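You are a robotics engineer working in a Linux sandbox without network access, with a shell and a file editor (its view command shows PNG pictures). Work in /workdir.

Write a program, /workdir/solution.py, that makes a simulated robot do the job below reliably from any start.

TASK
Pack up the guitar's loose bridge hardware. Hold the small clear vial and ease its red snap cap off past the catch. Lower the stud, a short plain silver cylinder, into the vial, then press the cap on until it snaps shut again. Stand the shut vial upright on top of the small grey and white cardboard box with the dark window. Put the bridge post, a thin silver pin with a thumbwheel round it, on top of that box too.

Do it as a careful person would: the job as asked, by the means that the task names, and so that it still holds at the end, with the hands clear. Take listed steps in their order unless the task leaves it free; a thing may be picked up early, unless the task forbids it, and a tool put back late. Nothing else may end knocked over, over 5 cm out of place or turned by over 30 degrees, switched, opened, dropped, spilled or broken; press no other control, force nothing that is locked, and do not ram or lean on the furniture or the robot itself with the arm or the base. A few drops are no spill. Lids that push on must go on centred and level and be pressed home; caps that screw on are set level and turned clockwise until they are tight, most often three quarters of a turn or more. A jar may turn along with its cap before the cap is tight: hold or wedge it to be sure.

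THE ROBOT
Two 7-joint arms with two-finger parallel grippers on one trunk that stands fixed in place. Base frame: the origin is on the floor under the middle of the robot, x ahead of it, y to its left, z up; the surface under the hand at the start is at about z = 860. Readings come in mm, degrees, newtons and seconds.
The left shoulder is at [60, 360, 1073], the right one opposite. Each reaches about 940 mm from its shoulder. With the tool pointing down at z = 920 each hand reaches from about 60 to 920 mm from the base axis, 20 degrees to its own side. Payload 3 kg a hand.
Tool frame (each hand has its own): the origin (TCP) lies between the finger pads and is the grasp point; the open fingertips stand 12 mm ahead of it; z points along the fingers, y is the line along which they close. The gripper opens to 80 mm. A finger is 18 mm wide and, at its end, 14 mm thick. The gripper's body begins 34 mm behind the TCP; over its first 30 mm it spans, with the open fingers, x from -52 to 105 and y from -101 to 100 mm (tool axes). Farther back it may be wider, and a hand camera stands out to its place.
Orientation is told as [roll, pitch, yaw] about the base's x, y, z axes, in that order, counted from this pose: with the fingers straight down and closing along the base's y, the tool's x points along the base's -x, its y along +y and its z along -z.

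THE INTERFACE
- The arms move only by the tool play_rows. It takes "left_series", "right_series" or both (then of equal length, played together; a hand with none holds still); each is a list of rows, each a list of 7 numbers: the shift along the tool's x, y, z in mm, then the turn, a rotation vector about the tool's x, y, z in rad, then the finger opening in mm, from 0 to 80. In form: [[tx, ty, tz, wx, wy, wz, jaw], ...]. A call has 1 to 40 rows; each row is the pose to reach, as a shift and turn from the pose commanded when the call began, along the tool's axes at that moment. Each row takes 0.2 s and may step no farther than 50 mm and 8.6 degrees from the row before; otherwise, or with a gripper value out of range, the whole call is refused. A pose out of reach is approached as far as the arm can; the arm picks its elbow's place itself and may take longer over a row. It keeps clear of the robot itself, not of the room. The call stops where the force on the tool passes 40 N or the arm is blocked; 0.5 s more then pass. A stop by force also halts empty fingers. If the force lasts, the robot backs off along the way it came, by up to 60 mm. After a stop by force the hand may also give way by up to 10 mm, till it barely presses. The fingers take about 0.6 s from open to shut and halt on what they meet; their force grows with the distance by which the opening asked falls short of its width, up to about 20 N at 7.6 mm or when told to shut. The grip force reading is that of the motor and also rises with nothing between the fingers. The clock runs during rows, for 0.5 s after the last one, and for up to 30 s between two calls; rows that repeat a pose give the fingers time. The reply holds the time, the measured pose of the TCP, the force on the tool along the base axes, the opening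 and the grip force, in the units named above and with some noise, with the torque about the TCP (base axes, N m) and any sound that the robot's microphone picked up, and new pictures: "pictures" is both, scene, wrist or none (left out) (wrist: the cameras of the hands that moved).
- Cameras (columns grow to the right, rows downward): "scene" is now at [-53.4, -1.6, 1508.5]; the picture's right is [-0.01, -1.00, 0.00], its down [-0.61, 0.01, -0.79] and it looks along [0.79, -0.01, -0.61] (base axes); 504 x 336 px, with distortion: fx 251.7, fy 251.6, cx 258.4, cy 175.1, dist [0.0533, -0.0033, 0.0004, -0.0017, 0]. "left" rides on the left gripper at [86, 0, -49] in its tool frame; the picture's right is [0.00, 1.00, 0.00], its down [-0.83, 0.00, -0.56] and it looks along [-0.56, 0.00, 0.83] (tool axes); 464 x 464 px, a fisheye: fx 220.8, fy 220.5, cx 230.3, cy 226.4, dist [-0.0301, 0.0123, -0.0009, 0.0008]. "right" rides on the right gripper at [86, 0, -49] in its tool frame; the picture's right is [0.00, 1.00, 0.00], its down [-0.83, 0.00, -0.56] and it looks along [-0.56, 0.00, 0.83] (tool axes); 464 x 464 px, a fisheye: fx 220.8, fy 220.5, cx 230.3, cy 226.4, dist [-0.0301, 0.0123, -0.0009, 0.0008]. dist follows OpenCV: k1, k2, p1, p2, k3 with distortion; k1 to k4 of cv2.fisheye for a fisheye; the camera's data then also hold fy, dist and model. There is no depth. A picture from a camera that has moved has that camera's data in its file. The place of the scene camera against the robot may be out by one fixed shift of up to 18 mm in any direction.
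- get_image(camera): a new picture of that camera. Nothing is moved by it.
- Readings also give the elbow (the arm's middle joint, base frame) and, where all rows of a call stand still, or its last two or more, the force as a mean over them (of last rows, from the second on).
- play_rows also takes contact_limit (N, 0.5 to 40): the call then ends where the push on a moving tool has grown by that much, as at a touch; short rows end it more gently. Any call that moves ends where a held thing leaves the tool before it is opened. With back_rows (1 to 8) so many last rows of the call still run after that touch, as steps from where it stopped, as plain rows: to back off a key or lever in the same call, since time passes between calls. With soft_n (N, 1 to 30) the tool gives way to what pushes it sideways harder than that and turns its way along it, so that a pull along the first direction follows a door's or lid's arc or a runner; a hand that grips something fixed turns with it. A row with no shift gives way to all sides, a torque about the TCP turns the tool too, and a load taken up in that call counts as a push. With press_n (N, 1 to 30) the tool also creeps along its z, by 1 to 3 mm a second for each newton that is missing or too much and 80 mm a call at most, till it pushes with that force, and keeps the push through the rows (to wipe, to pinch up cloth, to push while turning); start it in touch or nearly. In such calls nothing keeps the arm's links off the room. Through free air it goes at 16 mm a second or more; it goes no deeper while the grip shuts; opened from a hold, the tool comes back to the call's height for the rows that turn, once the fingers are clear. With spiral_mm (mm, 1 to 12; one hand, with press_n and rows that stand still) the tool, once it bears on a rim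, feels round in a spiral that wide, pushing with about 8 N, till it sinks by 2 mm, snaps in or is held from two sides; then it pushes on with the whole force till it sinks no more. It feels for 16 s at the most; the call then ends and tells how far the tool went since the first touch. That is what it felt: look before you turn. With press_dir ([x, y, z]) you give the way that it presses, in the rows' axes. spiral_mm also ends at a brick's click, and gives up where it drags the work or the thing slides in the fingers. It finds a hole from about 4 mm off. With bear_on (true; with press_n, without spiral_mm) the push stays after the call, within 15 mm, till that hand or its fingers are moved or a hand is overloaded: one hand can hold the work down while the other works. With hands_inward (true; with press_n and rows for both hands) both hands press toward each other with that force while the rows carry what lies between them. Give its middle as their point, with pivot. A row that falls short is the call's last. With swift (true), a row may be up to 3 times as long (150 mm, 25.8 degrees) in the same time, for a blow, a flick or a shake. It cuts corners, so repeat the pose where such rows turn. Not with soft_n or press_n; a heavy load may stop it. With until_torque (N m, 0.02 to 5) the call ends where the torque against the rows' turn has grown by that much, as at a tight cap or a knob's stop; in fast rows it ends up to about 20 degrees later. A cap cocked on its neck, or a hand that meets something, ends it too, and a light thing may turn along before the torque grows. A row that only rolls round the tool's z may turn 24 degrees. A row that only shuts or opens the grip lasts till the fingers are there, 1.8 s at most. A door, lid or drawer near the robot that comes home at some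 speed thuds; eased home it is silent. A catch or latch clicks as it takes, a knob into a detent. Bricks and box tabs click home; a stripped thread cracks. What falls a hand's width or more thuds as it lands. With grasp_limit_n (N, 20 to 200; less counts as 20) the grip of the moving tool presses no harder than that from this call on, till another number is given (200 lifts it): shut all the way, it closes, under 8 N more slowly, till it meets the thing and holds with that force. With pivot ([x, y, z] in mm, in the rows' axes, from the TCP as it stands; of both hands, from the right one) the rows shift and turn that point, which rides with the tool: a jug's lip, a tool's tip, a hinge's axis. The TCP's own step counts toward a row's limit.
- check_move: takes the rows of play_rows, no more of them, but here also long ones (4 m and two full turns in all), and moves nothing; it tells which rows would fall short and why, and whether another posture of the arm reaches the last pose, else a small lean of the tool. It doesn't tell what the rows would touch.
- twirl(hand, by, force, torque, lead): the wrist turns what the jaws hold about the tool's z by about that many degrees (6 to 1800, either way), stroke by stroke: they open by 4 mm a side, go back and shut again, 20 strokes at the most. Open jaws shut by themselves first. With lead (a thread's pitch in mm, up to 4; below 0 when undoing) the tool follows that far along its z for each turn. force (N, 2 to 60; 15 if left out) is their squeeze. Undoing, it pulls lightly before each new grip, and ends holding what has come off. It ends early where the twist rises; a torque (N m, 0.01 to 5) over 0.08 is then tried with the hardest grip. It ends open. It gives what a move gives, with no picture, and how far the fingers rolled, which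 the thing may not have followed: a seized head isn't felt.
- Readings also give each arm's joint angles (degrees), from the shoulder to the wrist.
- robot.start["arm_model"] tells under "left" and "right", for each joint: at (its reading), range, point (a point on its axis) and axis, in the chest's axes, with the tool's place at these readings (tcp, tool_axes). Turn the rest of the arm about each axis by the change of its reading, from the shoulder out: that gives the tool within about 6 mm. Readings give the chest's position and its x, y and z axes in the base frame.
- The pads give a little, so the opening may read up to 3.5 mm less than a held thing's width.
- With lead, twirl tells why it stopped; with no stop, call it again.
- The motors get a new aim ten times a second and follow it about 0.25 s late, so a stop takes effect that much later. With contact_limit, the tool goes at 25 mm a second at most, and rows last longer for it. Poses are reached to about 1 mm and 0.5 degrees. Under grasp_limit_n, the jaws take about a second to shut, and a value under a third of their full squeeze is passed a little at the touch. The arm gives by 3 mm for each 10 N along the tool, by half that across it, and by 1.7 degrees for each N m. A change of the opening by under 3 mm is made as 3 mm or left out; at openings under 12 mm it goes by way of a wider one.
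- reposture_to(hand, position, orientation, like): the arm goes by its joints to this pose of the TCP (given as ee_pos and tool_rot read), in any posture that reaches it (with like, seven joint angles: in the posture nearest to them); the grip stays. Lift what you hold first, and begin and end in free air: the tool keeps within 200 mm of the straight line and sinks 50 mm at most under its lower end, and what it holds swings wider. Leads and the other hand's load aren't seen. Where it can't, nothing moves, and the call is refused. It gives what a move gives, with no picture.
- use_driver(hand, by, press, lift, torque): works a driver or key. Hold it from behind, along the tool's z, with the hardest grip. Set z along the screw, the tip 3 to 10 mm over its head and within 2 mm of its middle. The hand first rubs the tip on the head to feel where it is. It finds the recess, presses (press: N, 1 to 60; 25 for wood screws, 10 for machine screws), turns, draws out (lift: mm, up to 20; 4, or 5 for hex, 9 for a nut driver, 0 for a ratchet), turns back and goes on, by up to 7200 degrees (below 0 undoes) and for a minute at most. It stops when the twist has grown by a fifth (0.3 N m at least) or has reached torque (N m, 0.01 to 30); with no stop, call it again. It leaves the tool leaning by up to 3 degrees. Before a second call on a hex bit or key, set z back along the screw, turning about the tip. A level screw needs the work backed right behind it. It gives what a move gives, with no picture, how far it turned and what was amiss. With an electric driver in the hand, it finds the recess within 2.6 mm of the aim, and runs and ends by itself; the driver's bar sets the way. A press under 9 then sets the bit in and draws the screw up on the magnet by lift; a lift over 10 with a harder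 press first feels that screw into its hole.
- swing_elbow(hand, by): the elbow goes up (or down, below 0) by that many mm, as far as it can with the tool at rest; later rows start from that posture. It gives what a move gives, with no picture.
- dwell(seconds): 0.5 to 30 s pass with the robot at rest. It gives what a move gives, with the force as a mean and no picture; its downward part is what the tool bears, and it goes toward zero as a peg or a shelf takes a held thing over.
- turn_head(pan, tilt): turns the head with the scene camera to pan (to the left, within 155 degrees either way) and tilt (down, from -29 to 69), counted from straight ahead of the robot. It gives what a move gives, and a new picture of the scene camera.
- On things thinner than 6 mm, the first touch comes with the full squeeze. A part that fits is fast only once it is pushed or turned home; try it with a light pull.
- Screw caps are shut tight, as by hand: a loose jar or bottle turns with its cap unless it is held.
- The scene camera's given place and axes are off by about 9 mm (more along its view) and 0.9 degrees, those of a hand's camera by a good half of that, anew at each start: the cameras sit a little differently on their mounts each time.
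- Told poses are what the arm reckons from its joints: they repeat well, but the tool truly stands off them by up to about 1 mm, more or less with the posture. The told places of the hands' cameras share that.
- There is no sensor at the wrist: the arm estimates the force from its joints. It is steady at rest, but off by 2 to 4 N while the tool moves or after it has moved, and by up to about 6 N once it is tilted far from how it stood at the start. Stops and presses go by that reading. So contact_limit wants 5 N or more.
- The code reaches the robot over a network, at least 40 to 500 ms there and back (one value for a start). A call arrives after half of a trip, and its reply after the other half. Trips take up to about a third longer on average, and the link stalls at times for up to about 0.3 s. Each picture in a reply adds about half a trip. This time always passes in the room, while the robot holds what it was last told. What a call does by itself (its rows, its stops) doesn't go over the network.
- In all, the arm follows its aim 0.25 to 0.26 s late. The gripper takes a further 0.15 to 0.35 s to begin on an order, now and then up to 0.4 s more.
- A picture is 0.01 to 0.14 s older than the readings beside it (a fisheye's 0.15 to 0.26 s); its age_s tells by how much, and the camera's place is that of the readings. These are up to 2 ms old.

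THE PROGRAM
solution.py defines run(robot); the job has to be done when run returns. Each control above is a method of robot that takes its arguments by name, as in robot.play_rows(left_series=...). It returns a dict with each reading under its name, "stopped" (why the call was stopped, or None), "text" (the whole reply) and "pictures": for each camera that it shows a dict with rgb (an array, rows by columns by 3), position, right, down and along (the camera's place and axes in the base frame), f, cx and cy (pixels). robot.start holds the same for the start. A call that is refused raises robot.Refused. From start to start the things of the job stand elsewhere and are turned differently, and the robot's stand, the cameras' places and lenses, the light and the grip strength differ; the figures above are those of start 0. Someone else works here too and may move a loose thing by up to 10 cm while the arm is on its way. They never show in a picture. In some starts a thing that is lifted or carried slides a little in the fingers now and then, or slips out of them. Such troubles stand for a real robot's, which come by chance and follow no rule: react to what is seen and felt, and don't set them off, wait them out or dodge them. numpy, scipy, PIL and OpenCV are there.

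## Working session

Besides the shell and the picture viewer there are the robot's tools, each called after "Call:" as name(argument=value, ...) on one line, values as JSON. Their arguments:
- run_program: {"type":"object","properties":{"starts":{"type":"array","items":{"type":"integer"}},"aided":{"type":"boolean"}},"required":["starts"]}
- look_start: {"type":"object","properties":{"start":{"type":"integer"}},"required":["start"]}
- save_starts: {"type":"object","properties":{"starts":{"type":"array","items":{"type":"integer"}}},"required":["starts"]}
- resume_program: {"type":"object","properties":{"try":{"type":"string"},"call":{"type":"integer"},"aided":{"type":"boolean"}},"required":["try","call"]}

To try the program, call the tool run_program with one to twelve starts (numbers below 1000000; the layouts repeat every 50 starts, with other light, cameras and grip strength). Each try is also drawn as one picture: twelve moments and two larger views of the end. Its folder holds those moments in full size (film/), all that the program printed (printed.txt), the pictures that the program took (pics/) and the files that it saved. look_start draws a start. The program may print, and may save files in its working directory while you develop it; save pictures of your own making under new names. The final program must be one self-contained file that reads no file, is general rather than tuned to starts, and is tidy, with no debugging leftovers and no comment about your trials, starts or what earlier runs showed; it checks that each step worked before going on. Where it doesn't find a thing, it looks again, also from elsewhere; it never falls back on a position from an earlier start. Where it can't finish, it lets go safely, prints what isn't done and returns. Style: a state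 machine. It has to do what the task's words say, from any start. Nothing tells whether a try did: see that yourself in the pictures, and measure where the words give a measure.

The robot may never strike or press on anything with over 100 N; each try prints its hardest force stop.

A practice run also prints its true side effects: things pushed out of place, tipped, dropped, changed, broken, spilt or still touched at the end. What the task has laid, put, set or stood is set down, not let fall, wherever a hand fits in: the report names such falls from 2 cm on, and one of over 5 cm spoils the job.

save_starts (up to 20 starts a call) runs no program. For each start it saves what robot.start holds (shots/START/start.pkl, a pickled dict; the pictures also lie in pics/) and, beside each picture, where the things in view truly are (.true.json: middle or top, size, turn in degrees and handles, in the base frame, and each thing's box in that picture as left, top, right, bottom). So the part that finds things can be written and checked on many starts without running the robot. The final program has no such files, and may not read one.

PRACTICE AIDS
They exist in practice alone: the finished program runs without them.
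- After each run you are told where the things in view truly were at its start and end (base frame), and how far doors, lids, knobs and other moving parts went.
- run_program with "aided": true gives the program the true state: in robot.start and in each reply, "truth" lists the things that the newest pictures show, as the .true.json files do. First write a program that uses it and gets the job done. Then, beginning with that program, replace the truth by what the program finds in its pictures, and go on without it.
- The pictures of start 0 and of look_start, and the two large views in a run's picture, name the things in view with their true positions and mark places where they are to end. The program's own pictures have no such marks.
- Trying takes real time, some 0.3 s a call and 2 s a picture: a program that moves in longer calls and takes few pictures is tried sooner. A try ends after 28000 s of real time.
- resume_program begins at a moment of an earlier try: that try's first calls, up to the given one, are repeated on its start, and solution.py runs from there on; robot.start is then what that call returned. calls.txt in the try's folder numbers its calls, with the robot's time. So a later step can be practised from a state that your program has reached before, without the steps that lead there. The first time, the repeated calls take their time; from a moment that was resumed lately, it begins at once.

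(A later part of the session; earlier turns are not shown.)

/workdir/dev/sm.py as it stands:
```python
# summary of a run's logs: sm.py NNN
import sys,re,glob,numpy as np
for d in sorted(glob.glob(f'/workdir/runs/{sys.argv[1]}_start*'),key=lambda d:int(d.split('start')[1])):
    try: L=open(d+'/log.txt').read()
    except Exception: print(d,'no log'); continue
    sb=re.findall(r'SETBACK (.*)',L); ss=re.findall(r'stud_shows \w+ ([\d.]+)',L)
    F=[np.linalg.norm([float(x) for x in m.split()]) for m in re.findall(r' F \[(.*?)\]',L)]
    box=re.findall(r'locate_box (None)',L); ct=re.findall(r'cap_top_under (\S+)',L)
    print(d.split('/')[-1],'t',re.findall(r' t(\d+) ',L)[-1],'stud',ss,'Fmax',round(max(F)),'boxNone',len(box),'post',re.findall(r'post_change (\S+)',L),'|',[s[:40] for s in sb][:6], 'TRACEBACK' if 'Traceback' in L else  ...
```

Call:
run_program(starts=[355,712,763,814,865,916,967,1018,1069,1120,1171,1222], aided=true)

```text
start 355: the program ran to its end; ended at 302 s after 160 calls; force stops 0; side effects: none; picture: runs/029_start355/film.png
truly, at the start (base frame, mm): fret wire vial middle [500.0, 50.0, 878.0], turned -90.0 degrees; tailpiece stud middle [797.0, -260.0, 868.0], turned -90.0 degrees; bridge box middle [748.0, -312.0, 876.0], turned -68.0 degrees; bridge post middle [373.0, 117.0, 867.0], turned -47.0 degrees; red vial cap middle [500.0, 50.0, 902.0], turned -90.0 degrees; body routing template middle [471.0, -288.0, 868.0], turned -90.0 degrees; unfinished guitar body middle [548.0, -390.0, 899.0], turned -95.0 degrees; maple headstock veneer middle [695.0, 330.0, 861.0], turned -93.0 degrees; caliper slider middle [684.0, -39.0, 867.0], slid to -0.0 (shut 0.0, open 110.0); black humbucker pickup middle [820.0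, 170.0, 869.0], turned -69.0 degrees; vernier caliper middle [662.0, -92.0, 866.0], turned -106.0 degrees; cavity cover template middle [645.0, -100.0, 862.0], turned -90.0 degrees; green pencil middle [609.0, -517.0, 925.0], turned 121.0 degrees; glue brush middle [800.0, 371.0, 867.0], turned -77.0 degrees; cream humbucker pickup middle [895.0, 170.0, 869.0], turned -103.0 degrees; test box level knob middle [752.0, -128.0, 903.0], turned to 0.0 degrees (shut 0.0, open 270.0)
truly, at the end (base frame, mm): fret wire vial middle [760.0, -348.0, 911.0], turned 90.0 degrees; tailpiece stud middle [759.0, -348.0, 904.0], turned 97.0 degrees; bridge box middle [748.0, -312.0, 876.0], turned -68.0 degrees; bridge post middle [731.0, -273.0, 900.0], turned 115.0 degrees; red vial cap middle [760.0, -348.0, 935.0], turned 100.0 degrees; box flap middle [724.0, -253.0, 877.0], turned to 0.0 degrees (shut 0.0, open 150.0); test box toggle switch middle [703.0, -180.0, 908.0], turned to 32.0 degrees (shut 32.0, open -32.0); pickup test box middle [739.0, -153.0, 880.0], turned -122.0 degrees; test box level knob middle [752.0, -128.0, 903.0], turned to 0.0 degrees (shut 0.0, open 270.0); drill chuck key middle [732.0, -400.0, 869.0], turned -180.0 degrees; small yellow screwdriver middle [743.0, -416.0, 866.0], turned 43.0 degrees; amber screwdriver middle [764.0, -420.0, 868.0], turned 53.0 degrees; long steel ruler middle [922.0, -364.0, 886.0], turned -107.0 degrees; vernier caliper middle [662.0, -92.0, 866.0], turned -106.0 degrees; cavity cover template middle [645.0, -100.0, 862.0], turned -90.0 degrees; black centre punch middle [757.0, -473.0, 865.0], turned -123.0 degrees
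truly, parts that move: caliper slider slides from 0 (shut) to 110 (open) mm: -0 at the start, -0 to -0 on the way, -0 at the end; test box level knob turns from 0 (shut) to 270 (open) degrees: 0 at the start, 0 to 0 on the way, 0 at the end; middle bench drawer slides from 0 (shut) to 340 (open) mm: 0 at the start, 0 to 0 on the way, 0 at the end; box flap turns from 0 (shut) to 150 (open) degrees: -0 at the start, -0 to -0 on the way, 0 at the end; test box toggle switch turns from 32 (shut) to -32 (open) degrees: 32 at the start, 32 to 32 on the way, 32 at the end; right bench drawer slides from 0 (shut) to 340 (open) mm: 62 at the start, 62 to 62 on the way, 62 at the end; notebook cover turns from 0 (shut) to 175 (open) degrees: -0 at the start, -0 to -0 on the way, -0 at the end; ceiling spotlight switch turns from -28 (shut) to 28 (open) degrees: 28 at the start, 28 to 28 on the way, 28 at the end
The job is done.

start 712: the program ran to its end; ended at 264 s after 163 calls; force stops 0; side effects: none; picture: runs/029_start712/film.png
truly, at the start (base frame, mm): fret wire vial middle [450.0, 50.0, 878.0], turned -90.0 degrees; tailpiece stud middle [747.0, -260.0, 868.0], turned -90.0 degrees; bridge box middle [698.0, -312.0, 876.0], turned -68.0 degrees; bridge post middle [467.0, 199.0, 867.0], turned -12.0 degrees; test box toggle switch middle [653.0, -180.0, 908.0], turned to 32.0 degrees (shut 32.0, open -32.0); box flap middle [673.0, -253.0, 877.0], turned to -0.0 degrees (shut 0.0, open 150.0); unfinished guitar body middle [498.0, -390.0, 899.0], turned -95.0 degrees; drill chuck key middle [682.0, -401.0, 869.0], turned -180.0 degrees; green pencil middle [559.0, -517.0, 925.0], turned 121.0 degrees; small yellow screwdriver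 middle [693.0, -417.0, 866.0], turned 43.0 degrees; amber screwdriver middle [714.0, -421.0, 868.0], turned 53.0 degrees; black humbucker pickup middle [770.0, 170.0, 869.0], turned -69.0 degrees; test box level knob middle [702.0, -128.0, 903.0], turned to 0.0 degrees (shut 0.0, open 270.0); maple headstock veneer middle [645.0, 330.0, 861.0], turned -93.0 degrees; pickup test box middle [689.0, -153.0, 880.0], turned -122.0 degrees; black centre punch middle [706.0, -474.0, 865.0], turned -123.0 degrees
truly, at the end (base frame, mm): fret wire vial middle [711.0, -348.0, 911.0], turned 90.0 degrees; tailpiece stud middle [710.0, -347.0, 904.0], turned 97.0 degrees; bridge box middle [698.0, -312.0, 876.0], turned -68.0 degrees; bridge post middle [682.0, -272.0, 900.0], turned 117.0 degrees; red vial cap middle [711.0, -348.0, 935.0], turned 90.0 degrees; box flap middle [673.0, -253.0, 877.0], turned to 0.0 degrees (shut 0.0, open 150.0); test box toggle switch middle [653.0, -180.0, 908.0], turned to 32.0 degrees (shut 32.0, open -32.0); pickup test box middle [689.0, -153.0, 880.0], turned -122.0 degrees; test box level knob middle [702.0, -128.0, 903.0], turned to 0.0 degrees (shut 0.0, open 270.0); drill chuck key middle [682.0, -401.0, 869.0], turned -180.0 degrees; small yellow screwdriver middle [693.0, -417.0, 866.0], turned 43.0 degrees; amber screwdriver middle [714.0, -421.0, 868.0], turned 53.0 degrees; long steel ruler middle [872.0, -364.0, 886.0], turned -107.0 degrees; cavity cover template middle [595.0, -100.0, 862.0], turned -90.0 degrees; vernier caliper middle [612.0, -92.0, 866.0], turned -106.0 degrees; black centre punch middle [706.0, -474.0, 865.0], turned -123.0 degrees
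truly, parts that move: test box toggle switch turns from 32 (shut) to -32 (open) degrees: 32 at the start, 32 to 32 on the way, 32 at the end; box flap turns from 0 (shut) to 150 (open) degrees: -0 at the start, -0 to -0 on the way, 0 at the end; test box level knob turns from 0 (shut) to 270 (open) degrees: 0 at the start, 0 to 0 on the way, 0 at the end; caliper slider slides from 0 (shut) to 110 (open) mm: -0 at the start, -0 to -0 on the way, -0 at the end; middle bench drawer slides from 0 (shut) to 340 (open) mm: 0 at the start, 0 to 0 on the way, 0 at the end; notebook cover turns from 0 (shut) to 175 (open) degrees: -0 at the start, -0 to -0 on the way, -0 at the end
The job is done.

start 763: the program ran to its end; ended at 261 s after 157 calls; force stops 0; side effects: none; picture: runs/029_start763/film.png
truly, at the start (base frame, mm): fret wire vial middle [450.0, 50.0, 878.0], turned -90.0 degrees; tailpiece stud middle [747.0, -260.0, 868.0], turned -90.0 degrees; bridge box middle [698.0, -312.0, 876.0], turned -68.0 degrees; bridge post middle [431.0, 100.0, 867.0], turned 94.0 degrees; black humbucker pickup middle [770.0, 170.0, 869.0], turned -69.0 degrees; cream humbucker pickup middle [845.0, 170.0, 869.0], turned -103.0 degrees; unfinished guitar body middle [498.0, -390.0, 899.0], turned -95.0 degrees; maple headstock veneer middle [645.0, 330.0, 861.0], turned -93.0 degrees; caliper slider middle [634.0, -39.0, 867.0], slid to -0.0 (shut 0.0, open 110.0); red vial cap middle [450.0, 50.0, 902.0], turned -90.0 degrees; glue brush middle [750.0, 371.0, 867.0], turned -77.0 degrees; green pencil middle [559.0, -517.0, 925.0], turned 121.0 degrees; test box toggle switch middle [653.0, -180.0, 908.0], turned to 32.0 degrees (shut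 32.0, open -32.0); ink pad middle [875.0, 300.0, 868.0], turned -96.0 degrees; body routing template middle [421.0, -288.0, 868.0], turned -90.0 degrees; pencil pot middle [930.0, 70.0, 909.0], turned -90.0 degrees
truly, at the end (base frame, mm): fret wire vial middle [713.0, -350.0, 911.0], turned 73.0 degrees; tailpiece stud middle [712.0, -352.0, 904.0], turned 95.0 degrees; bridge box middle [698.0, -312.0, 876.0], turned -68.0 degrees; bridge post middle [685.0, -287.0, 900.0], turned -74.0 degrees; red vial cap middle [713.0, -350.0, 935.0], turned 72.0 degrees; box flap middle [673.0, -253.0, 877.0], turned to -0.0 degrees (shut 0.0, open 150.0); test box toggle switch middle [653.0, -180.0, 908.0], turned to 32.0 degrees (shut 32.0, open -32.0); pickup test box middle [689.0, -153.0, 880.0], turned -122.0 degrees; test box level knob middle [702.0, -128.0, 903.0], turned to 0.0 degrees (shut 0.0, open 270.0); drill chuck key middle [682.0, -400.0, 869.0], turned -180.0 degrees; small yellow screwdriver middle [693.0, -416.0, 866.0], turned 43.0 degrees; amber screwdriver middle [714.0, -420.0, 868.0], turned 53.0 degrees; long steel ruler middle [872.0, -364.0, 886.0], turned -107.0 degrees; vernier caliper middle [612.0, -92.0, 866.0], turned -106.0 degrees; cavity cover template middle [595.0, -100.0, 862.0], turned -90.0 degrees; black centre punch middle [707.0, -473.0, 865.0], turned -123.0 degrees
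truly, parts that move: caliper slider slides from 0 (shut) to 110 (open) mm: -0 at the start, -0 to -0 on the way, -0 at the end; test box toggle switch turns from 32 (shut) to -32 (open) degrees: 32 at the start, 32 to 32 on the way, 32 at the end; middle bench drawer slides from 0 (shut) to 340 (open) mm: 0 at the start, 0 to 0 on the way, 0 at the end; box flap turns from 0 (shut) to 150 (open) degrees: -0 at the start, -0 to -0 on the way, -0 at the end; test box level knob turns from 0 (shut) to 270 (open) degrees: 0 at the start, 0 to 0 on the way, 0 at the end; notebook cover turns from 0 (shut) to 175 (open) degrees: -0 at the start, -0 to -0 on the way, -0 at the end
The job is done.

start 814: the program ran to its end; ended at 403 s after 247 calls; force stops 0; side effects: none; picture: runs/029_start814/film.png
truly, at the start (base frame, mm): fret wire vial middle [500.0, 150.0, 878.0], turned -90.0 degrees; tailpiece stud middle [797.0, -160.0, 868.0], turned -90.0 degrees; bridge box middle [748.0, -212.0, 876.0], turned -68.0 degrees; bridge post middle [583.0, 304.0, 867.0], turned 42.0 degrees; red vial cap middle [500.0, 150.0, 902.0], turned -90.0 degrees; body routing template middle [470.0, -188.0, 868.0], turned -90.0 degrees; unfinished guitar body middle [548.0, -290.0, 899.0], turned -95.0 degrees; maple headstock veneer middle [695.0, 430.0, 861.0], turned -93.0 degrees; caliper slider middle [684.0, 61.0, 867.0], slid to -0.0 (shut 0.0, open 110.0); box flap middle [723.0, -153.0, 877.0], turned to -0.0 degrees (shut 0.0, open 150.0); black humbucker pickup middle [820.0, 270.0, 869.0], turned -69.0 degrees; cavity cover template middle [645.0, 0.0, 862.0], turned -90.0 degrees; test box level knob middle [752.0, -28.0, 903.0],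 turned to 0.0 degrees (shut 0.0, open 270.0); vernier caliper middle [662.0, 8.0, 866.0], turned -106.0 degrees; pickup test box middle [739.0, -53.0, 880.0], turned -122.0 degrees; green pencil middle [609.0, -417.0, 925.0], turned 121.0 degrees
truly, at the end (base frame, mm): fret wire vial middle [761.0, -247.0, 911.0], turned 90.0 degrees; tailpiece stud middle [761.0, -248.0, 904.0], turned 86.0 degrees; bridge box middle [748.0, -212.0, 876.0], turned -68.0 degrees; bridge post middle [735.0, -177.0, 901.0], turned 109.0 degrees; red vial cap middle [761.0, -247.0, 935.0], turned 90.0 degrees; box flap middle [724.0, -153.0, 877.0], turned to 0.0 degrees (shut 0.0, open 150.0); test box toggle switch middle [703.0, -80.0, 908.0], turned to 32.0 degrees (shut 32.0, open -32.0); pickup test box middle [739.0, -53.0, 880.0], turned -122.0 degrees; test box level knob middle [752.0, -28.0, 903.0], turned to 0.0 degrees (shut 0.0, open 270.0); drill chuck key middle [732.0, -301.0, 869.0], turned -180.0 degrees; small yellow screwdriver middle [743.0, -317.0, 866.0], turned 43.0 degrees; amber screwdriver middle [764.0, -321.0, 868.0], turned 53.0 degrees; vernier caliper middle [662.0, 8.0, 866.0], turned -106.0 degrees; cavity cover template middle [645.0, 0.0, 862.0], turned -90.0 degrees; long steel ruler middle [922.0, -264.0, 886.0], turned -107.0 degrees; black centre punch middle [756.0, -374.0, 865.0], turned -123.0 degrees
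truly, parts that move: caliper slider slides from 0 (shut) to 110 (open) mm: -0 at the start, -0 to -0 on the way, -0 at the end; box flap turns from 0 (shut) to 150 (open) degrees: -0 at the start, -0 to -0 on the way, 0 at the end; test box level knob turns from 0 (shut) to 270 (open) degrees: 0 at the start, 0 to 0 on the way, 0 at the end; test box toggle switch turns from 32 (shut) to -32 (open) degrees: 32 at the start, 32 to 32 on the way, 32 at the end; middle bench drawer slides from 0 (shut) to 340 (open) mm: 0 at the start, 0 to 0 on the way, 0 at the end; bench lamp switch turns from -28 (shut) to 28 (open) degrees: 28 at the start, 28 to 28 on the way, 28 at the end; ceiling spotlight switch turns from -28 (shut) to 28 (open) degrees: 28 at the start, 28 to 28 on the way, 28 at the end; notebook cover turns from 0 (shut) to 175 (open) degrees: -0 at the start, -0 to -0 on the way, -0 at the end
bring_round: the fingers didn't get round the post
set_aside: the post slipped out of the left hand
The job is done.

start 865: the program ran to its end; ended at 324 s after 185 calls; force stops 0; side effects: none; picture: runs/029_start865/film.png
truly, at the start (base frame, mm): fret wire vial middle [550.0, 100.0, 878.0], turned -90.0 degrees; tailpiece stud middle [847.0, -210.0, 868.0], turned -90.0 degrees; bridge box middle [798.0, -262.0, 876.0], turned -68.0 degrees; bridge post middle [629.0, 139.0, 867.0], turned 158.0 degrees; red vial cap middle [550.0, 100.0, 902.0], turned -90.0 degrees; unfinished guitar body middle [598.0, -340.0, 899.0], turned -95.0 degrees; body routing template middle [521.0, -238.0, 868.0], turned -90.0 degrees; green pencil middle [659.0, -467.0, 925.0], turned 121.0 degrees; box flap middle [773.0, -203.0, 877.0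], turned to -0.0 degrees (shut 0.0, open 150.0); drill chuck key middle [782.0, -350.0, 869.0], turned -180.0 degrees; caliper slider middle [734.0, 11.0, 867.0], slid to -0.0 (shut 0.0, open 110.0); cavity cover template middle [695.0, -50.0, 862.0], turned -90.0 degrees; small yellow screwdriver middle [793.0, -366.0, 866.0], turned 43.0 degrees; pickup test box middle [789.0, -103.0, 880.0], turned -122.0 degrees; test box level knob middle [802.0, -78.0, 903.0], turned to 0.0 degrees (shut 0.0, open 270.0); vernier caliper middle [712.0, -42.0, 866.0], turned -106.0 degrees
truly, at the end (base frame, mm): fret wire vial middle [812.0, -298.0, 911.0], turned 90.0 degrees; tailpiece stud middle [811.0, -298.0, 904.0], turned 94.0 degrees; bridge box middle [798.0, -262.0, 876.0], turned -68.0 degrees; bridge post middle [781.0, -223.0, 900.0], turned 116.0 degrees; red vial cap middle [812.0, -298.0, 935.0], turned 91.0 degrees; box flap middle [773.0, -203.0, 877.0], turned to 0.0 degrees (shut 0.0, open 150.0); test box toggle switch middle [753.0, -130.0, 908.0], turned to 32.0 degrees (shut 32.0, open -32.0); pickup test box middle [789.0, -103.0, 880.0], turned -122.0 degrees; test box level knob middle [802.0, -78.0, 903.0], turned to 0.0 degrees (shut 0.0, open 270.0); drill chuck key middle [782.0, -350.0, 869.0], turned -180.0 degrees; small yellow screwdriver middle [793.0, -366.0, 866.0], turned 43.0 degrees; amber screwdriver middle [814.0, -370.0, 868.0], turned 53.0 degrees; long steel ruler middle [972.0, -314.0, 886.0], turned -107.0 degrees; vernier caliper middle [712.0, -42.0, 866.0], turned -106.0 degrees; cavity cover template middle [695.0, -50.0, 862.0], turned -90.0 degrees; black centre punch middle [807.0, -423.0, 865.0], turned -123.0 degrees
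truly, parts that move: box flap turns from 0 (shut) to 150 (open) degrees: -0 at the start, -0 to -0 on the way, 0 at the end; caliper slider slides from 0 (shut) to 110 (open) mm: -0 at the start, -0 to -0 on the way, -0 at the end; test box level knob turns from 0 (shut) to 270 (open) degrees: 0 at the start, 0 to 0 on the way, 0 at the end; middle bench drawer slides from 0 (shut) to 340 (open) mm: 0 at the start, 0 to 0 on the way, 0 at the end; test box toggle switch turns from 32 (shut) to -32 (open) degrees: 32 at the start, 32 to 32 on the way, 32 at the end; notebook cover turns from 0 (shut) to 175 (open) degrees: -0 at the start, -0 to -0 on the way, -0 at the end; right bench drawer slides from 0 (shut) to 340 (open) mm: 62 at the start, 62 to 62 on the way, 62 at the end
The job is done.

start 916: the program ran to its end; ended at 260 s after 159 calls; force stops 0; side effects: none; picture: runs/029_start916/film.png
truly, at the start (base frame, mm): fret wire vial middle [500.0, 100.0, 878.0], turned -90.0 degrees; tailpiece stud middle [797.0, -210.0, 868.0], turned -90.0 degrees; bridge box middle [748.0, -262.0, 876.0], turned -68.0 degrees; bridge post middle [397.0, 292.0, 867.0], turned -147.0 degrees; unfinished guitar body middle [548.0, -340.0, 899.0], turned -95.0 degrees; body routing template middle [470.0, -238.0, 868.0], turned -90.0 degrees; red vial cap middle [500.0, 100.0, 902.0], turned -90.0 degrees; green pencil middle [609.0, -467.0, 925.0], turned 121.0 degrees; box flap middle [723.0, -203.0, 877.0], turned to -0.0 degrees (shut 0.0, open 150.0); drill chuck key middle [732.0, -351.0, 869.0], turned -180.0 degrees; cavity cover template middle [645.0, -50.0, 862.0], turned -90.0 degrees; small yellow screwdriver middle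 [743.0, -367.0, 866.0], turned 43.0 degrees; pickup test box middle [739.0, -103.0, 880.0], turned -122.0 degrees; test box level knob middle [752.0, -78.0, 903.0], turned to 0.0 degrees (shut 0.0, open 270.0); vernier caliper middle [662.0, -42.0, 866.0], turned -106.0 degrees; amber screwdriver middle [764.0, -371.0, 868.0], turned 53.0 degrees
truly, at the end (base frame, mm): fret wire vial middle [760.0, -300.0, 911.0], turned 90.0 degrees; tailpiece stud middle [761.0, -299.0, 904.0], turned 92.0 degrees; bridge box middle [748.0, -262.0, 876.0], turned -68.0 degrees; bridge post middle [732.0, -224.0, 900.0], turned 114.0 degrees; red vial cap middle [760.0, -300.0, 935.0], turned 89.0 degrees; box flap middle [723.0, -203.0, 877.0], turned to 0.0 degrees (shut 0.0, open 150.0); test box toggle switch middle [703.0, -130.0, 908.0], turned to 32.0 degrees (shut 32.0, open -32.0); pickup test box middle [739.0, -103.0, 880.0], turned -122.0 degrees; test box level knob middle [752.0, -78.0, 903.0], turned to 0.0 degrees (shut 0.0, open 270.0); drill chuck key middle [732.0, -351.0, 869.0], turned -180.0 degrees; small yellow screwdriver middle [743.0, -367.0, 866.0], turned 43.0 degrees; amber screwdriver middle [764.0, -371.0, 868.0], turned 53.0 degrees; long steel ruler middle [922.0, -314.0, 886.0], turned -107.0 degrees; vernier caliper middle [662.0, -42.0, 866.0], turned -106.0 degrees; cavity cover template middle [645.0, -50.0, 862.0], turned -90.0 degrees; black centre punch middle [756.0, -424.0, 865.0], turned -123.0 degrees
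truly, parts that move: box flap turns from 0 (shut) to 150 (open) degrees: -0 at the start, -0 to -0 on the way, 0 at the end; test box level knob turns from 0 (shut) to 270 (open) degrees: 0 at the start, 0 to 0 on the way, 0 at the end; middle bench drawer slides from 0 (shut) to 340 (open) mm: 0 at the start, 0 to 0 on the way, 0 at the end; caliper slider slides from 0 (shut) to 110 (open) mm: -0 at the start, -0 to -0 on the way, -0 at the end; test box toggle switch turns from 32 (shut) to -32 (open) degrees: 32 at the start, 32 to 32 on the way, 32 at the end; notebook cover turns from 0 (shut) to 175 (open) degrees: -0 at the start, -0 to -0 on the way, -0 at the end; right bench drawer slides from 0 (shut) to 340 (open) mm: 62 at the start, 62 to 62 on the way, 62 at the end
The job is done.

start 967: the program ran to its end; ended at 325 s after 186 calls; force stops 0; side effects: none; picture: runs/029_start967/film.png
truly, at the start (base frame, mm): fret wire vial middle [500.0, 100.0, 878.0], turned -90.0 degrees; tailpiece stud middle [797.0, -210.0, 868.0], turned -90.0 degrees; bridge box middle [748.0, -262.0, 876.0], turned -68.0 degrees; bridge post middle [460.0, 171.0, 867.0], turned -49.0 degrees; unfinished guitar body middle [548.0, -340.0, 899.0], turned -95.0 degrees; body routing template middle [470.0, -238.0, 868.0], turned -90.0 degrees; red vial cap middle [500.0, 100.0, 902.0], turned -90.0 degrees; green pencil middle [609.0, -467.0, 925.0], turned 121.0 degrees; box flap middle [723.0, -203.0, 877.0], turned to -0.0 degrees (shut 0.0, open 150.0); drill chuck key middle [732.0, -351.0, 869.0], turned -180.0 degrees; small yellow screwdriver middle [743.0, -367.0, 866.0], turned 43.0 degrees; cavity cover template middle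 [645.0, -50.0, 862.0], turned -90.0 degrees; amber screwdriver middle [764.0, -371.0, 868.0], turned 53.0 degrees; pickup test box middle [739.0, -103.0, 880.0], turned -122.0 degrees; test box level knob middle [752.0, -78.0, 903.0], turned to 0.0 degrees (shut 0.0, open 270.0); vernier caliper middle [662.0, -42.0, 866.0], turned -106.0 degrees
truly, at the end (base frame, mm): fret wire vial middle [763.0, -296.0, 911.0], turned 94.0 degrees; tailpiece stud middle [763.0, -295.0, 904.0], turned 82.0 degrees; bridge box middle [748.0, -262.0, 876.0], turned -68.0 degrees; bridge post middle [734.0, -224.0, 900.0], turned 113.0 degrees; red vial cap middle [763.0, -296.0, 935.0], turned -62.0 degrees; box flap middle [723.0, -203.0, 877.0], turned to -0.0 degrees (shut 0.0, open 150.0); test box toggle switch middle [703.0, -130.0, 908.0], turned to 32.0 degrees (shut 32.0, open -32.0); pickup test box middle [739.0, -103.0, 880.0], turned -122.0 degrees; test box level knob middle [752.0, -78.0, 903.0], turned to 0.0 degrees (shut 0.0, open 270.0); drill chuck key middle [732.0, -351.0, 869.0], turned -180.0 degrees; small yellow screwdriver middle [743.0, -367.0, 866.0], turned 43.0 degrees; amber screwdriver middle [764.0, -371.0, 868.0], turned 53.0 degrees; long steel ruler middle [922.0, -314.0, 886.0], turned -107.0 degrees; vernier caliper middle [662.0, -42.0, 866.0], turned -106.0 degrees; cavity cover template middle [645.0, -50.0, 862.0], turned -90.0 degrees; black centre punch middle [756.0, -424.0, 865.0], turned -123.0 degrees
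truly, parts that move: box flap turns from 0 (shut) to 150 (open) degrees: -0 at the start, -0 to -0 on the way, -0 at the end; test box level knob turns from 0 (shut) to 270 (open) degrees: 0 at the start, 0 to 0 on the way, 0 at the end; middle bench drawer slides from 0 (shut) to 340 (open) mm: 0 at the start, 0 to 0 on the way, 0 at the end; test box toggle switch turns from 32 (shut) to -32 (open) degrees: 32 at the start, 32 to 32 on the way, 32 at the end; caliper slider slides from 0 (shut) to 110 (open) mm: -0 at the start, -0 to -0 on the way, -0 at the end; notebook cover turns from 0 (shut) to 175 (open) degrees: -0 at the start, -0 to -0 on the way, -0 at the end; right bench drawer slides from 0 (shut) to 340 (open) mm: 62 at the start, 62 to 62 on the way, 62 at the end
park_cap: the cap slipped out of the right hand
The job is done.

start 1018: the program ran to its end; ended at 291 s after 163 calls; force stops 0; side effects: none; picture: runs/029_start1018/film.png
truly, at the start (base frame, mm): fret wire vial middle [500.0, 100.0, 878.0], turned -90.0 degrees; tailpiece stud middle [797.0, -210.0, 868.0], turned -90.0 degrees; bridge box middle [748.0, -262.0, 876.0], turned -68.0 degrees; bridge post middle [573.0, 106.0, 867.0], turned 31.0 degrees; unfinished guitar body middle [548.0, -340.0, 899.0], turned -95.0 degrees; red vial cap middle [500.0, 100.0, 902.0], turned -90.0 degrees; body routing template middle [471.0, -238.0, 868.0], turned -90.0 degrees; green pencil middle [609.0, -467.0, 925.0], turned 121.0 degrees; caliper slider middle [684.0, 11.0, 867.0], slid to -0.0 (shut 0.0, open 110.0); maple headstock veneer middle [695.0, 380.0, 861.0], turned -93.0 degrees; black humbucker pickup middle [820.0, 220.0, 869.0], turned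 -69.0 degrees; vernier caliper middle [662.0, -42.0, 866.0], turned -106.0 degrees; box flap middle [723.0, -203.0, 877.0], turned to -0.0 degrees (shut 0.0, open 150.0); cavity cover template middle [645.0, -50.0, 862.0], turned -90.0 degrees; drill chuck key middle [732.0, -350.0, 869.0], turned -180.0 degrees; small yellow screwdriver middle [743.0, -366.0, 866.0], turned 43.0 degrees
truly, at the end (base frame, mm): fret wire vial middle [762.0, -298.0, 911.0], turned 91.0 degrees; tailpiece stud middle [762.0, -299.0, 904.0], turned 84.0 degrees; bridge box middle [748.0, -262.0, 876.0], turned -68.0 degrees; bridge post middle [730.0, -223.0, 900.0], turned 115.0 degrees; red vial cap middle [762.0, -298.0, 935.0], turned 91.0 degrees; box flap middle [723.0, -203.0, 877.0], turned to 0.0 degrees (shut 0.0, open 150.0); test box toggle switch middle [703.0, -130.0, 908.0], turned to 32.0 degrees (shut 32.0, open -32.0); pickup test box middle [739.0, -103.0, 880.0], turned -122.0 degrees; test box level knob middle [752.0, -78.0, 903.0], turned to 0.0 degrees (shut 0.0, open 270.0); drill chuck key middle [732.0, -350.0, 869.0], turned -180.0 degrees; small yellow screwdriver middle [743.0, -366.0, 866.0], turned 43.0 degrees; amber screwdriver middle [764.0, -370.0, 868.0], turned 53.0 degrees; long steel ruler middle [922.0, -314.0, 886.0], turned -107.0 degrees; vernier caliper middle [662.0, -42.0, 866.0], turned -106.0 degrees; cavity cover template middle [645.0, -50.0, 862.0], turned -90.0 degrees; black centre punch middle [757.0, -423.0, 865.0], turned -123.0 degrees
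truly, parts that move: caliper slider slides from 0 (shut) to 110 (open) mm: -0 at the start, -0 to -0 on the way, -0 at the end; box flap turns from 0 (shut) to 150 (open) degrees: -0 at the start, -0 to -0 on the way, 0 at the end; middle bench drawer slides from 0 (shut) to 340 (open) mm: 0 at the start, 0 to 0 on the way, 0 at the end; test box level knob turns from 0 (shut) to 270 (open) degrees: 0 at the start, 0 to 0 on the way, 0 at the end; test box toggle switch turns from 32 (shut) to -32 (open) degrees: 32 at the start, 32 to 32 on the way, 32 at the end; ceiling spotlight switch turns from -28 (shut) to 28 (open) degrees: 28 at the start, 28 to 28 on the way, 28 at the end; bench lamp switch turns from -28 (shut) to 28 (open) degrees: 28 at the start, 28 to 28 on the way, 28 at the end; notebook cover turns from 0 (shut) to 175 (open) degrees: -0 at the start, -0 to -0 on the way, -0 at the end
The job is done.

start 1069: the program ran to its end; ended at 380 s after 219 calls; force stops 0; side effects: none; picture: runs/029_start1069/film.png
truly, at the start (base frame, mm): fret wire vial middle [550.0, 150.0, 878.0], turned -90.0 degrees; tailpiece stud middle [847.0, -160.0, 868.0], turned -90.0 degrees; bridge box middle [798.0, -212.0, 876.0], turned -68.0 degrees; bridge post middle [672.0, 338.0, 867.0], turned -43.0 degrees; unfinished guitar body middle [598.0, -290.0, 899.0], turned -95.0 degrees; green pencil middle [659.0, -417.0, 925.0], turned 121.0 degrees; body routing template middle [520.0, -188.0, 868.0], turned -90.0 degrees; box flap middle [773.0, -153.0, 877.0], turned to -0.0 degrees (shut 0.0, open 150.0); drill chuck key middle [782.0, -301.0, 869.0], turned -180.0 degrees; red vial cap middle [550.0, 150.0, 902.0],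 turned -90.0 degrees; small yellow screwdriver middle [793.0, -317.0, 866.0], turned 43.0 degrees; amber screwdriver middle [814.0, -321.0, 868.0], turned 53.0 degrees; pickup test box middle [789.0, -53.0, 880.0], turned -122.0 degrees; test box level knob middle [802.0, -28.0, 903.0], turned to 0.0 degrees (shut 0.0, open 270.0); cavity cover template middle [695.0, 0.0, 862.0], turned -90.0 degrees; black centre punch middle [806.0, -374.0, 865.0], turned -123.0 degrees
truly, at the end (base frame, mm): fret wire vial middle [813.0, -248.0, 911.0], turned 89.0 degrees; tailpiece stud middle [812.0, -249.0, 904.0], turned 88.0 degrees; bridge box middle [798.0, -212.0, 876.0], turned -68.0 degrees; bridge post middle [782.0, -174.0, 900.0], turned 112.0 degrees; red vial cap middle [813.0, -248.0, 935.0], turned 90.0 degrees; box flap middle [773.0, -153.0, 877.0], turned to -0.0 degrees (shut 0.0, open 150.0); test box toggle switch middle [753.0, -80.0, 908.0], turned to 32.0 degrees (shut 32.0, open -32.0); pickup test box middle [789.0, -53.0, 880.0], turned -122.0 degrees; test box level knob middle [802.0, -28.0, 903.0], turned to 0.0 degrees (shut 0.0, open 270.0); drill chuck key middle [782.0, -301.0, 869.0], turned -180.0 degrees; small yellow screwdriver middle [793.0, -317.0, 866.0], turned 43.0 degrees; amber screwdriver middle [814.0, -321.0, 868.0], turned 53.0 degrees; long steel ruler middle [972.0, -264.0, 886.0], turned -107.0 degrees; vernier caliper middle [712.0, 7.0, 866.0], turned -106.0 degrees; cavity cover template middle [695.0, 0.0, 862.0], turned -90.0 degrees; black centre punch middle [806.0, -374.0, 865.0], turned -123.0 degrees
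truly, parts that move: box flap turns from 0 (shut) to 150 (open) degrees: -0 at the start, -0 to -0 on the way, -0 at the end; test box level knob turns from 0 (shut) to 270 (open) degrees: 0 at the start, 0 to 0 on the way, 0 at the end; caliper slider slides from 0 (shut) to 110 (open) mm: -0 at the start, -0 to -0 on the way, -0 at the end; test box toggle switch turns from 32 (shut) to -32 (open) degrees: 32 at the start, 32 to 32 on the way, 32 at the end; middle bench drawer slides from 0 (shut) to 340 (open) mm: 0 at the start, 0 to 0 on the way, 0 at the end; right bench drawer slides from 0 (shut) to 340 (open) mm: 62 at the start, 62 to 62 on the way, 62 at the end; polarity switch turns from -28 (shut) to 28 (open) degrees: -28 at the start, -28 to -28 on the way, -28 at the end
put_post: the post slipped out of the right hand
The job is done.

start 1120: the program ran to its end; ended at 344 s after 187 calls; force stops 0; side effects: none; picture: runs/029_start1120/film.png
truly, at the start (base frame, mm): fret wire vial middle [500.0, 150.0, 878.0], turned -90.0 degrees; tailpiece stud middle [797.0, -160.0, 868.0], turned -90.0 degrees; bridge box middle [748.0, -212.0, 876.0], turned -68.0 degrees; bridge post middle [528.0, 465.0, 867.0], turned -131.0 degrees; unfinished guitar body middle [548.0, -290.0, 899.0], turned -95.0 degrees; body routing template middle [471.0, -188.0, 868.0], turned -90.0 degrees; red vial cap middle [500.0, 150.0, 902.0], turned -90.0 degrees; maple headstock veneer middle [695.0, 430.0, 861.0], turned -93.0 degrees; box flap middle [723.0, -153.0, 877.0], turned to -0.0 degrees (shut 0.0, open 150.0); test box level knob middle [752.0, -28.0, 903.0], turned to 0.0 degrees (shut 0.0, open 270.0); cavity cover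 template middle [645.0, 0.0, 862.0], turned -90.0 degrees; pickup test box middle [739.0, -53.0, 880.0], turned -122.0 degrees; black humbucker pickup middle [820.0, 270.0, 869.0], turned -69.0 degrees; vernier caliper middle [662.0, 8.0, 866.0], turned -106.0 degrees; green pencil middle [609.0, -417.0, 925.0], turned 121.0 degrees; drill chuck key middle [732.0, -300.0, 869.0], turned -180.0 degrees
truly, at the end (base frame, mm): fret wire vial middle [761.0, -249.0, 911.0], turned 71.0 degrees; tailpiece stud middle [761.0, -251.0, 904.0], turned 88.0 degrees; bridge box middle [748.0, -212.0, 876.0], turned -68.0 degrees; bridge post middle [732.0, -174.0, 900.0], turned 116.0 degrees; red vial cap middle [761.0, -249.0, 935.0], turned 71.0 degrees; box flap middle [723.0, -153.0, 877.0], turned to -0.0 degrees (shut 0.0, open 150.0); test box toggle switch middle [703.0, -80.0, 908.0], turned to 32.0 degrees (shut 32.0, open -32.0); pickup test box middle [739.0, -53.0, 880.0], turned -122.0 degrees; test box level knob middle [752.0, -28.0, 903.0], turned to 0.0 degrees (shut 0.0, open 270.0); drill chuck key middle [732.0, -300.0, 869.0], turned -180.0 degrees; small yellow screwdriver middle [743.0, -316.0, 866.0], turned 43.0 degrees; amber screwdriver middle [764.0, -320.0, 868.0], turned 53.0 degrees; long steel ruler middle [922.0, -264.0, 886.0], turned -107.0 degrees; vernier caliper middle [662.0, 8.0, 866.0], turned -106.0 degrees; cavity cover template middle [645.0, 0.0, 862.0], turned -90.0 degrees; black centre punch middle [757.0, -373.0, 865.0], turned -123.0 degrees
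truly, parts that move: box flap turns from 0 (shut) to 150 (open) degrees: -0 at the start, -0 to -0 on the way, -0 at the end; test box level knob turns from 0 (shut) to 270 (open) degrees: 0 at the start, 0 to 0 on the way, 0 at the end; caliper slider slides from 0 (shut) to 110 (open) mm: -0 at the start, -0 to -0 on the way, -0 at the end; test box toggle switch turns from 32 (shut) to -32 (open) degrees: 32 at the start, 32 to 32 on the way, 32 at the end; middle bench drawer slides from 0 (shut) to 340 (open) mm: 0 at the start, 0 to 0 on the way, 0 at the end; notebook cover turns from 0 (shut) to 175 (open) degrees: -0 at the start, -0 to -0 on the way, -0 at the end
The job is done.

start 1171: the program ran to its end; ended at 293 s after 180 calls; force stops 0; side effects: none; picture: runs/029_start1171/film.png
truly, at the start (base frame, mm): fret wire vial middle [550.0, 100.0, 878.0], turned -90.0 degrees; tailpiece stud middle [847.0, -210.0, 868.0], turned -90.0 degrees; bridge box middle [798.0, -262.0, 876.0], turned -68.0 degrees; bridge post middle [559.0, 301.0, 867.0], turned -156.0 degrees; red vial cap middle [550.0, 100.0, 902.0], turned -90.0 degrees; body routing template middle [520.0, -238.0, 868.0], turned -90.0 degrees; unfinished guitar body middle [598.0, -340.0, 899.0], turned -95.0 degrees; maple headstock veneer middle [745.0, 380.0, 861.0], turned -93.0 degrees; black humbucker pickup middle [870.0, 220.0, 869.0], turned -69.0 degrees; caliper slider middle [734.0, 11.0, 867.0], slid to -0.0 (shut 0.0, open 110.0); green pencil middle [659.0, -467.0, 925.0], turned 121.0 degrees; glue brush middle [850.0, 420.0, 867.0], turned -77.0 degrees; vernier caliper middle [712.0, -43.0, 866.0], turned -106.0 degrees; cavity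 cover template middle [695.0, -50.0, 862.0], turned -90.0 degrees; box flap middle [773.0, -203.0, 877.0], turned to -0.0 degrees (shut 0.0, open 150.0)
truly, at the end (base frame, mm): fret wire vial middle [813.0, -297.0, 911.0], turned 89.0 degrees; tailpiece stud middle [812.0, -297.0, 904.0], turned 81.0 degrees; bridge box middle [798.0, -262.0, 876.0], turned -68.0 degrees; bridge post middle [783.0, -223.0, 900.0], turned 112.0 degrees; red vial cap middle [813.0, -297.0, 935.0], turned 88.0 degrees; box flap middle [773.0, -203.0, 877.0], turned to 0.0 degrees (shut 0.0, open 150.0); test box toggle switch middle [753.0, -130.0, 908.0], turned to 32.0 degrees (shut 32.0, open -32.0); pickup test box middle [789.0, -103.0, 880.0], turned -122.0 degrees; test box level knob middle [802.0, -78.0, 903.0], turned to 0.0 degrees (shut 0.0, open 270.0); drill chuck key middle [782.0, -351.0, 869.0], turned -180.0 degrees; small yellow screwdriver middle [793.0, -367.0, 866.0], turned 43.0 degrees; amber screwdriver middle [814.0, -371.0, 868.0], turned 53.0 degrees; long steel ruler middle [972.0, -314.0, 886.0], turned -107.0 degrees; vernier caliper middle [712.0, -43.0, 866.0], turned -106.0 degrees; cavity cover template middle [695.0, -50.0, 862.0], turned -90.0 degrees; black centre punch middle [806.0, -424.0, 865.0], turned -123.0 degrees
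truly, parts that move: caliper slider slides from 0 (shut) to 110 (open) mm: -0 at the start, -0 to -0 on the way, -0 at the end; box flap turns from 0 (shut) to 150 (open) degrees: -0 at the start, -0 to -0 on the way, 0 at the end; middle bench drawer slides from 0 (shut) to 340 (open) mm: 0 at the start, 0 to 0 on the way, 0 at the end; test box level knob turns from 0 (shut) to 270 (open) degrees: 0 at the start, 0 to 0 on the way, 0 at the end; test box toggle switch turns from 32 (shut) to -32 (open) degrees: 32 at the start, 32 to 32 on the way, 32 at the end; ceiling spotlight switch turns from -28 (shut) to 28 (open) degrees: 28 at the start, 28 to 28 on the way, 28 at the end; notebook cover turns from 0 (shut) to 175 (open) degrees: -0 at the start, -0 to -0 on the way, -0 at the end; right bench drawer slides from 0 (shut) to 340 (open) mm: 62 at the start, 62 to 62 on the way, 62 at the end
The job is done.

start 1222: the program ran to its end; ended at 337 s after 165 calls; force stops 0; side effects: none; picture: runs/029_start1222/film.png
truly, at the start (base frame, mm): fret wire vial middle [400.0, 100.0, 878.0], turned -90.0 degrees; tailpiece stud middle [697.0, -210.0, 868.0], turned -90.0 degrees; bridge box middle [648.0, -262.0, 876.0], turned -68.0 degrees; bridge post middle [396.0, 228.0, 867.0], turned 121.0 degrees; black humbucker pickup middle [720.0, 220.0, 869.0], turned -69.0 degrees; green pencil middle [509.0, -467.0, 925.0], turned 121.0 degrees; cream humbucker pickup middle [795.0, 220.0, 869.0], turned -103.0 degrees; unfinished guitar body middle [448.0, -340.0, 899.0], turned -95.0 degrees; caliper slider middle [584.0, 11.0, 867.0], slid to -0.0 (shut 0.0, open 110.0); pencil pot middle [880.0, 120.0, 909.0], turned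 -90.0 degrees; drill chuck key middle [632.0, -351.0, 869.0], turned -180.0 degrees; small yellow screwdriver middle [643.0, -367.0, 866.0], turned 43.0 degrees; amber screwdriver middle [664.0, -371.0, 868.0], turned 53.0 degrees; test box level knob middle [652.0, -78.0, 903.0], turned to 0.0 degrees (shut 0.0, open 270.0); box flap middle [623.0, -203.0, 877.0], turned to -0.0 degrees (shut 0.0, open 150.0); vernier caliper middle [562.0, -42.0, 866.0], turned -106.0 degrees
truly, at the end (base frame, mm): fret wire vial middle [660.0, -295.0, 911.0], turned 89.0 degrees; tailpiece stud middle [659.0, -295.0, 904.0], turned 90.0 degrees; bridge box middle [648.0, -262.0, 876.0], turned -68.0 degrees; bridge post middle [639.0, -236.0, 900.0], turned -67.0 degrees; red vial cap middle [660.0, -295.0, 935.0], turned 90.0 degrees; box flap middle [623.0, -203.0, 877.0], turned to -0.0 degrees (shut 0.0, open 150.0); test box toggle switch middle [603.0, -130.0, 908.0], turned to 32.0 degrees (shut 32.0, open -32.0); pickup test box middle [639.0, -103.0, 880.0], turned -122.0 degrees; test box level knob middle [652.0, -78.0, 903.0], turned to 0.0 degrees (shut 0.0, open 270.0); drill chuck key middle [632.0, -351.0, 869.0], turned -180.0 degrees; small yellow screwdriver middle [643.0, -367.0, 866.0], turned 43.0 degrees; amber screwdriver middle [664.0, -371.0, 868.0], turned 53.0 degrees; vernier caliper middle [562.0, -42.0, 866.0], turned -106.0 degrees; cavity cover template middle [545.0, -50.0, 862.0], turned -90.0 degrees; long steel ruler middle [822.0, -314.0, 886.0], turned -107.0 degrees; black centre punch middle [656.0, -424.0, 865.0], turned -123.0 degrees
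truly, parts that move: caliper slider slides from 0 (shut) to 110 (open) mm: -0 at the start, -0 to -0 on the way, -0 at the end; test box level knob turns from 0 (shut) to 270 (open) degrees: 0 at the start, 0 to 0 on the way, 0 at the end; box flap turns from 0 (shut) to 150 (open) degrees: -0 at the start, -0 to -0 on the way, -0 at the end; test box toggle switch turns from 32 (shut) to -32 (open) degrees: 32 at the start, 32 to 32 on the way, 32 at the end; middle bench drawer slides from 0 (shut) to 340 (open) mm: 0 at the start, 0 to 0 on the way, 0 at the end; notebook cover turns from 0 (shut) to 175 (open) degrees: -0 at the start, -0 to -0 on the way, -0 at the end
The job is done.
```

```bash
cd /workdir/runs; cp ../dev/sol.py ../dev/sol_v6.py; python3 ../dev/sm.py 029 | cut -c1-110
```

```text
029_start355 t 302 stud ['0.41'] Fmax 9 boxNone 0 post ['0.158'] | [] 
029_start712 t 264 stud ['0.47'] Fmax 12 boxNone 0 post ['0.209'] | [] 
029_start763 t 261 stud ['0.37'] Fmax 9 boxNone 0 post ['0.146'] | [] 
029_start814 t 402 stud ['0.38'] Fmax 12 boxNone 0 post ['0.229'] | ["the fingers didn't get round the post", 
029_start865 t 324 stud ['0.40'] Fmax 12 boxNone 0 post ['0.221'] | [] 
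029_start916 t 259 stud ['0.37'] Fmax 10 boxNone 0 post ['0.214'] | [] 
029_start967 t 325 stud ['0.37'] Fmax 11 boxNone 0 post ['0.221'] | ['the cap slipped out of the right hand'] 
029_start1018 t 291 stud ['0.53'] Fmax 9 boxNone 0 post ['0.200'] | [] 
029_start1069 t 380 stud ['0.47'] Fmax 16 boxNone 0 post ['0.227'] | ['the post slipped out of the right hand'
029_start1120 t 343 stud ['0.41'] Fmax 8 boxNone 0 post ['0.189'] | [] 
029_start1171 t 293 stud ['0.40'] Fmax 13 boxNone 0 post ['0.161'] | [] 
029_start1222 t 336 stud ['0.45'] Fmax 12 boxNone 0 post ['0.217'] | [] 
```

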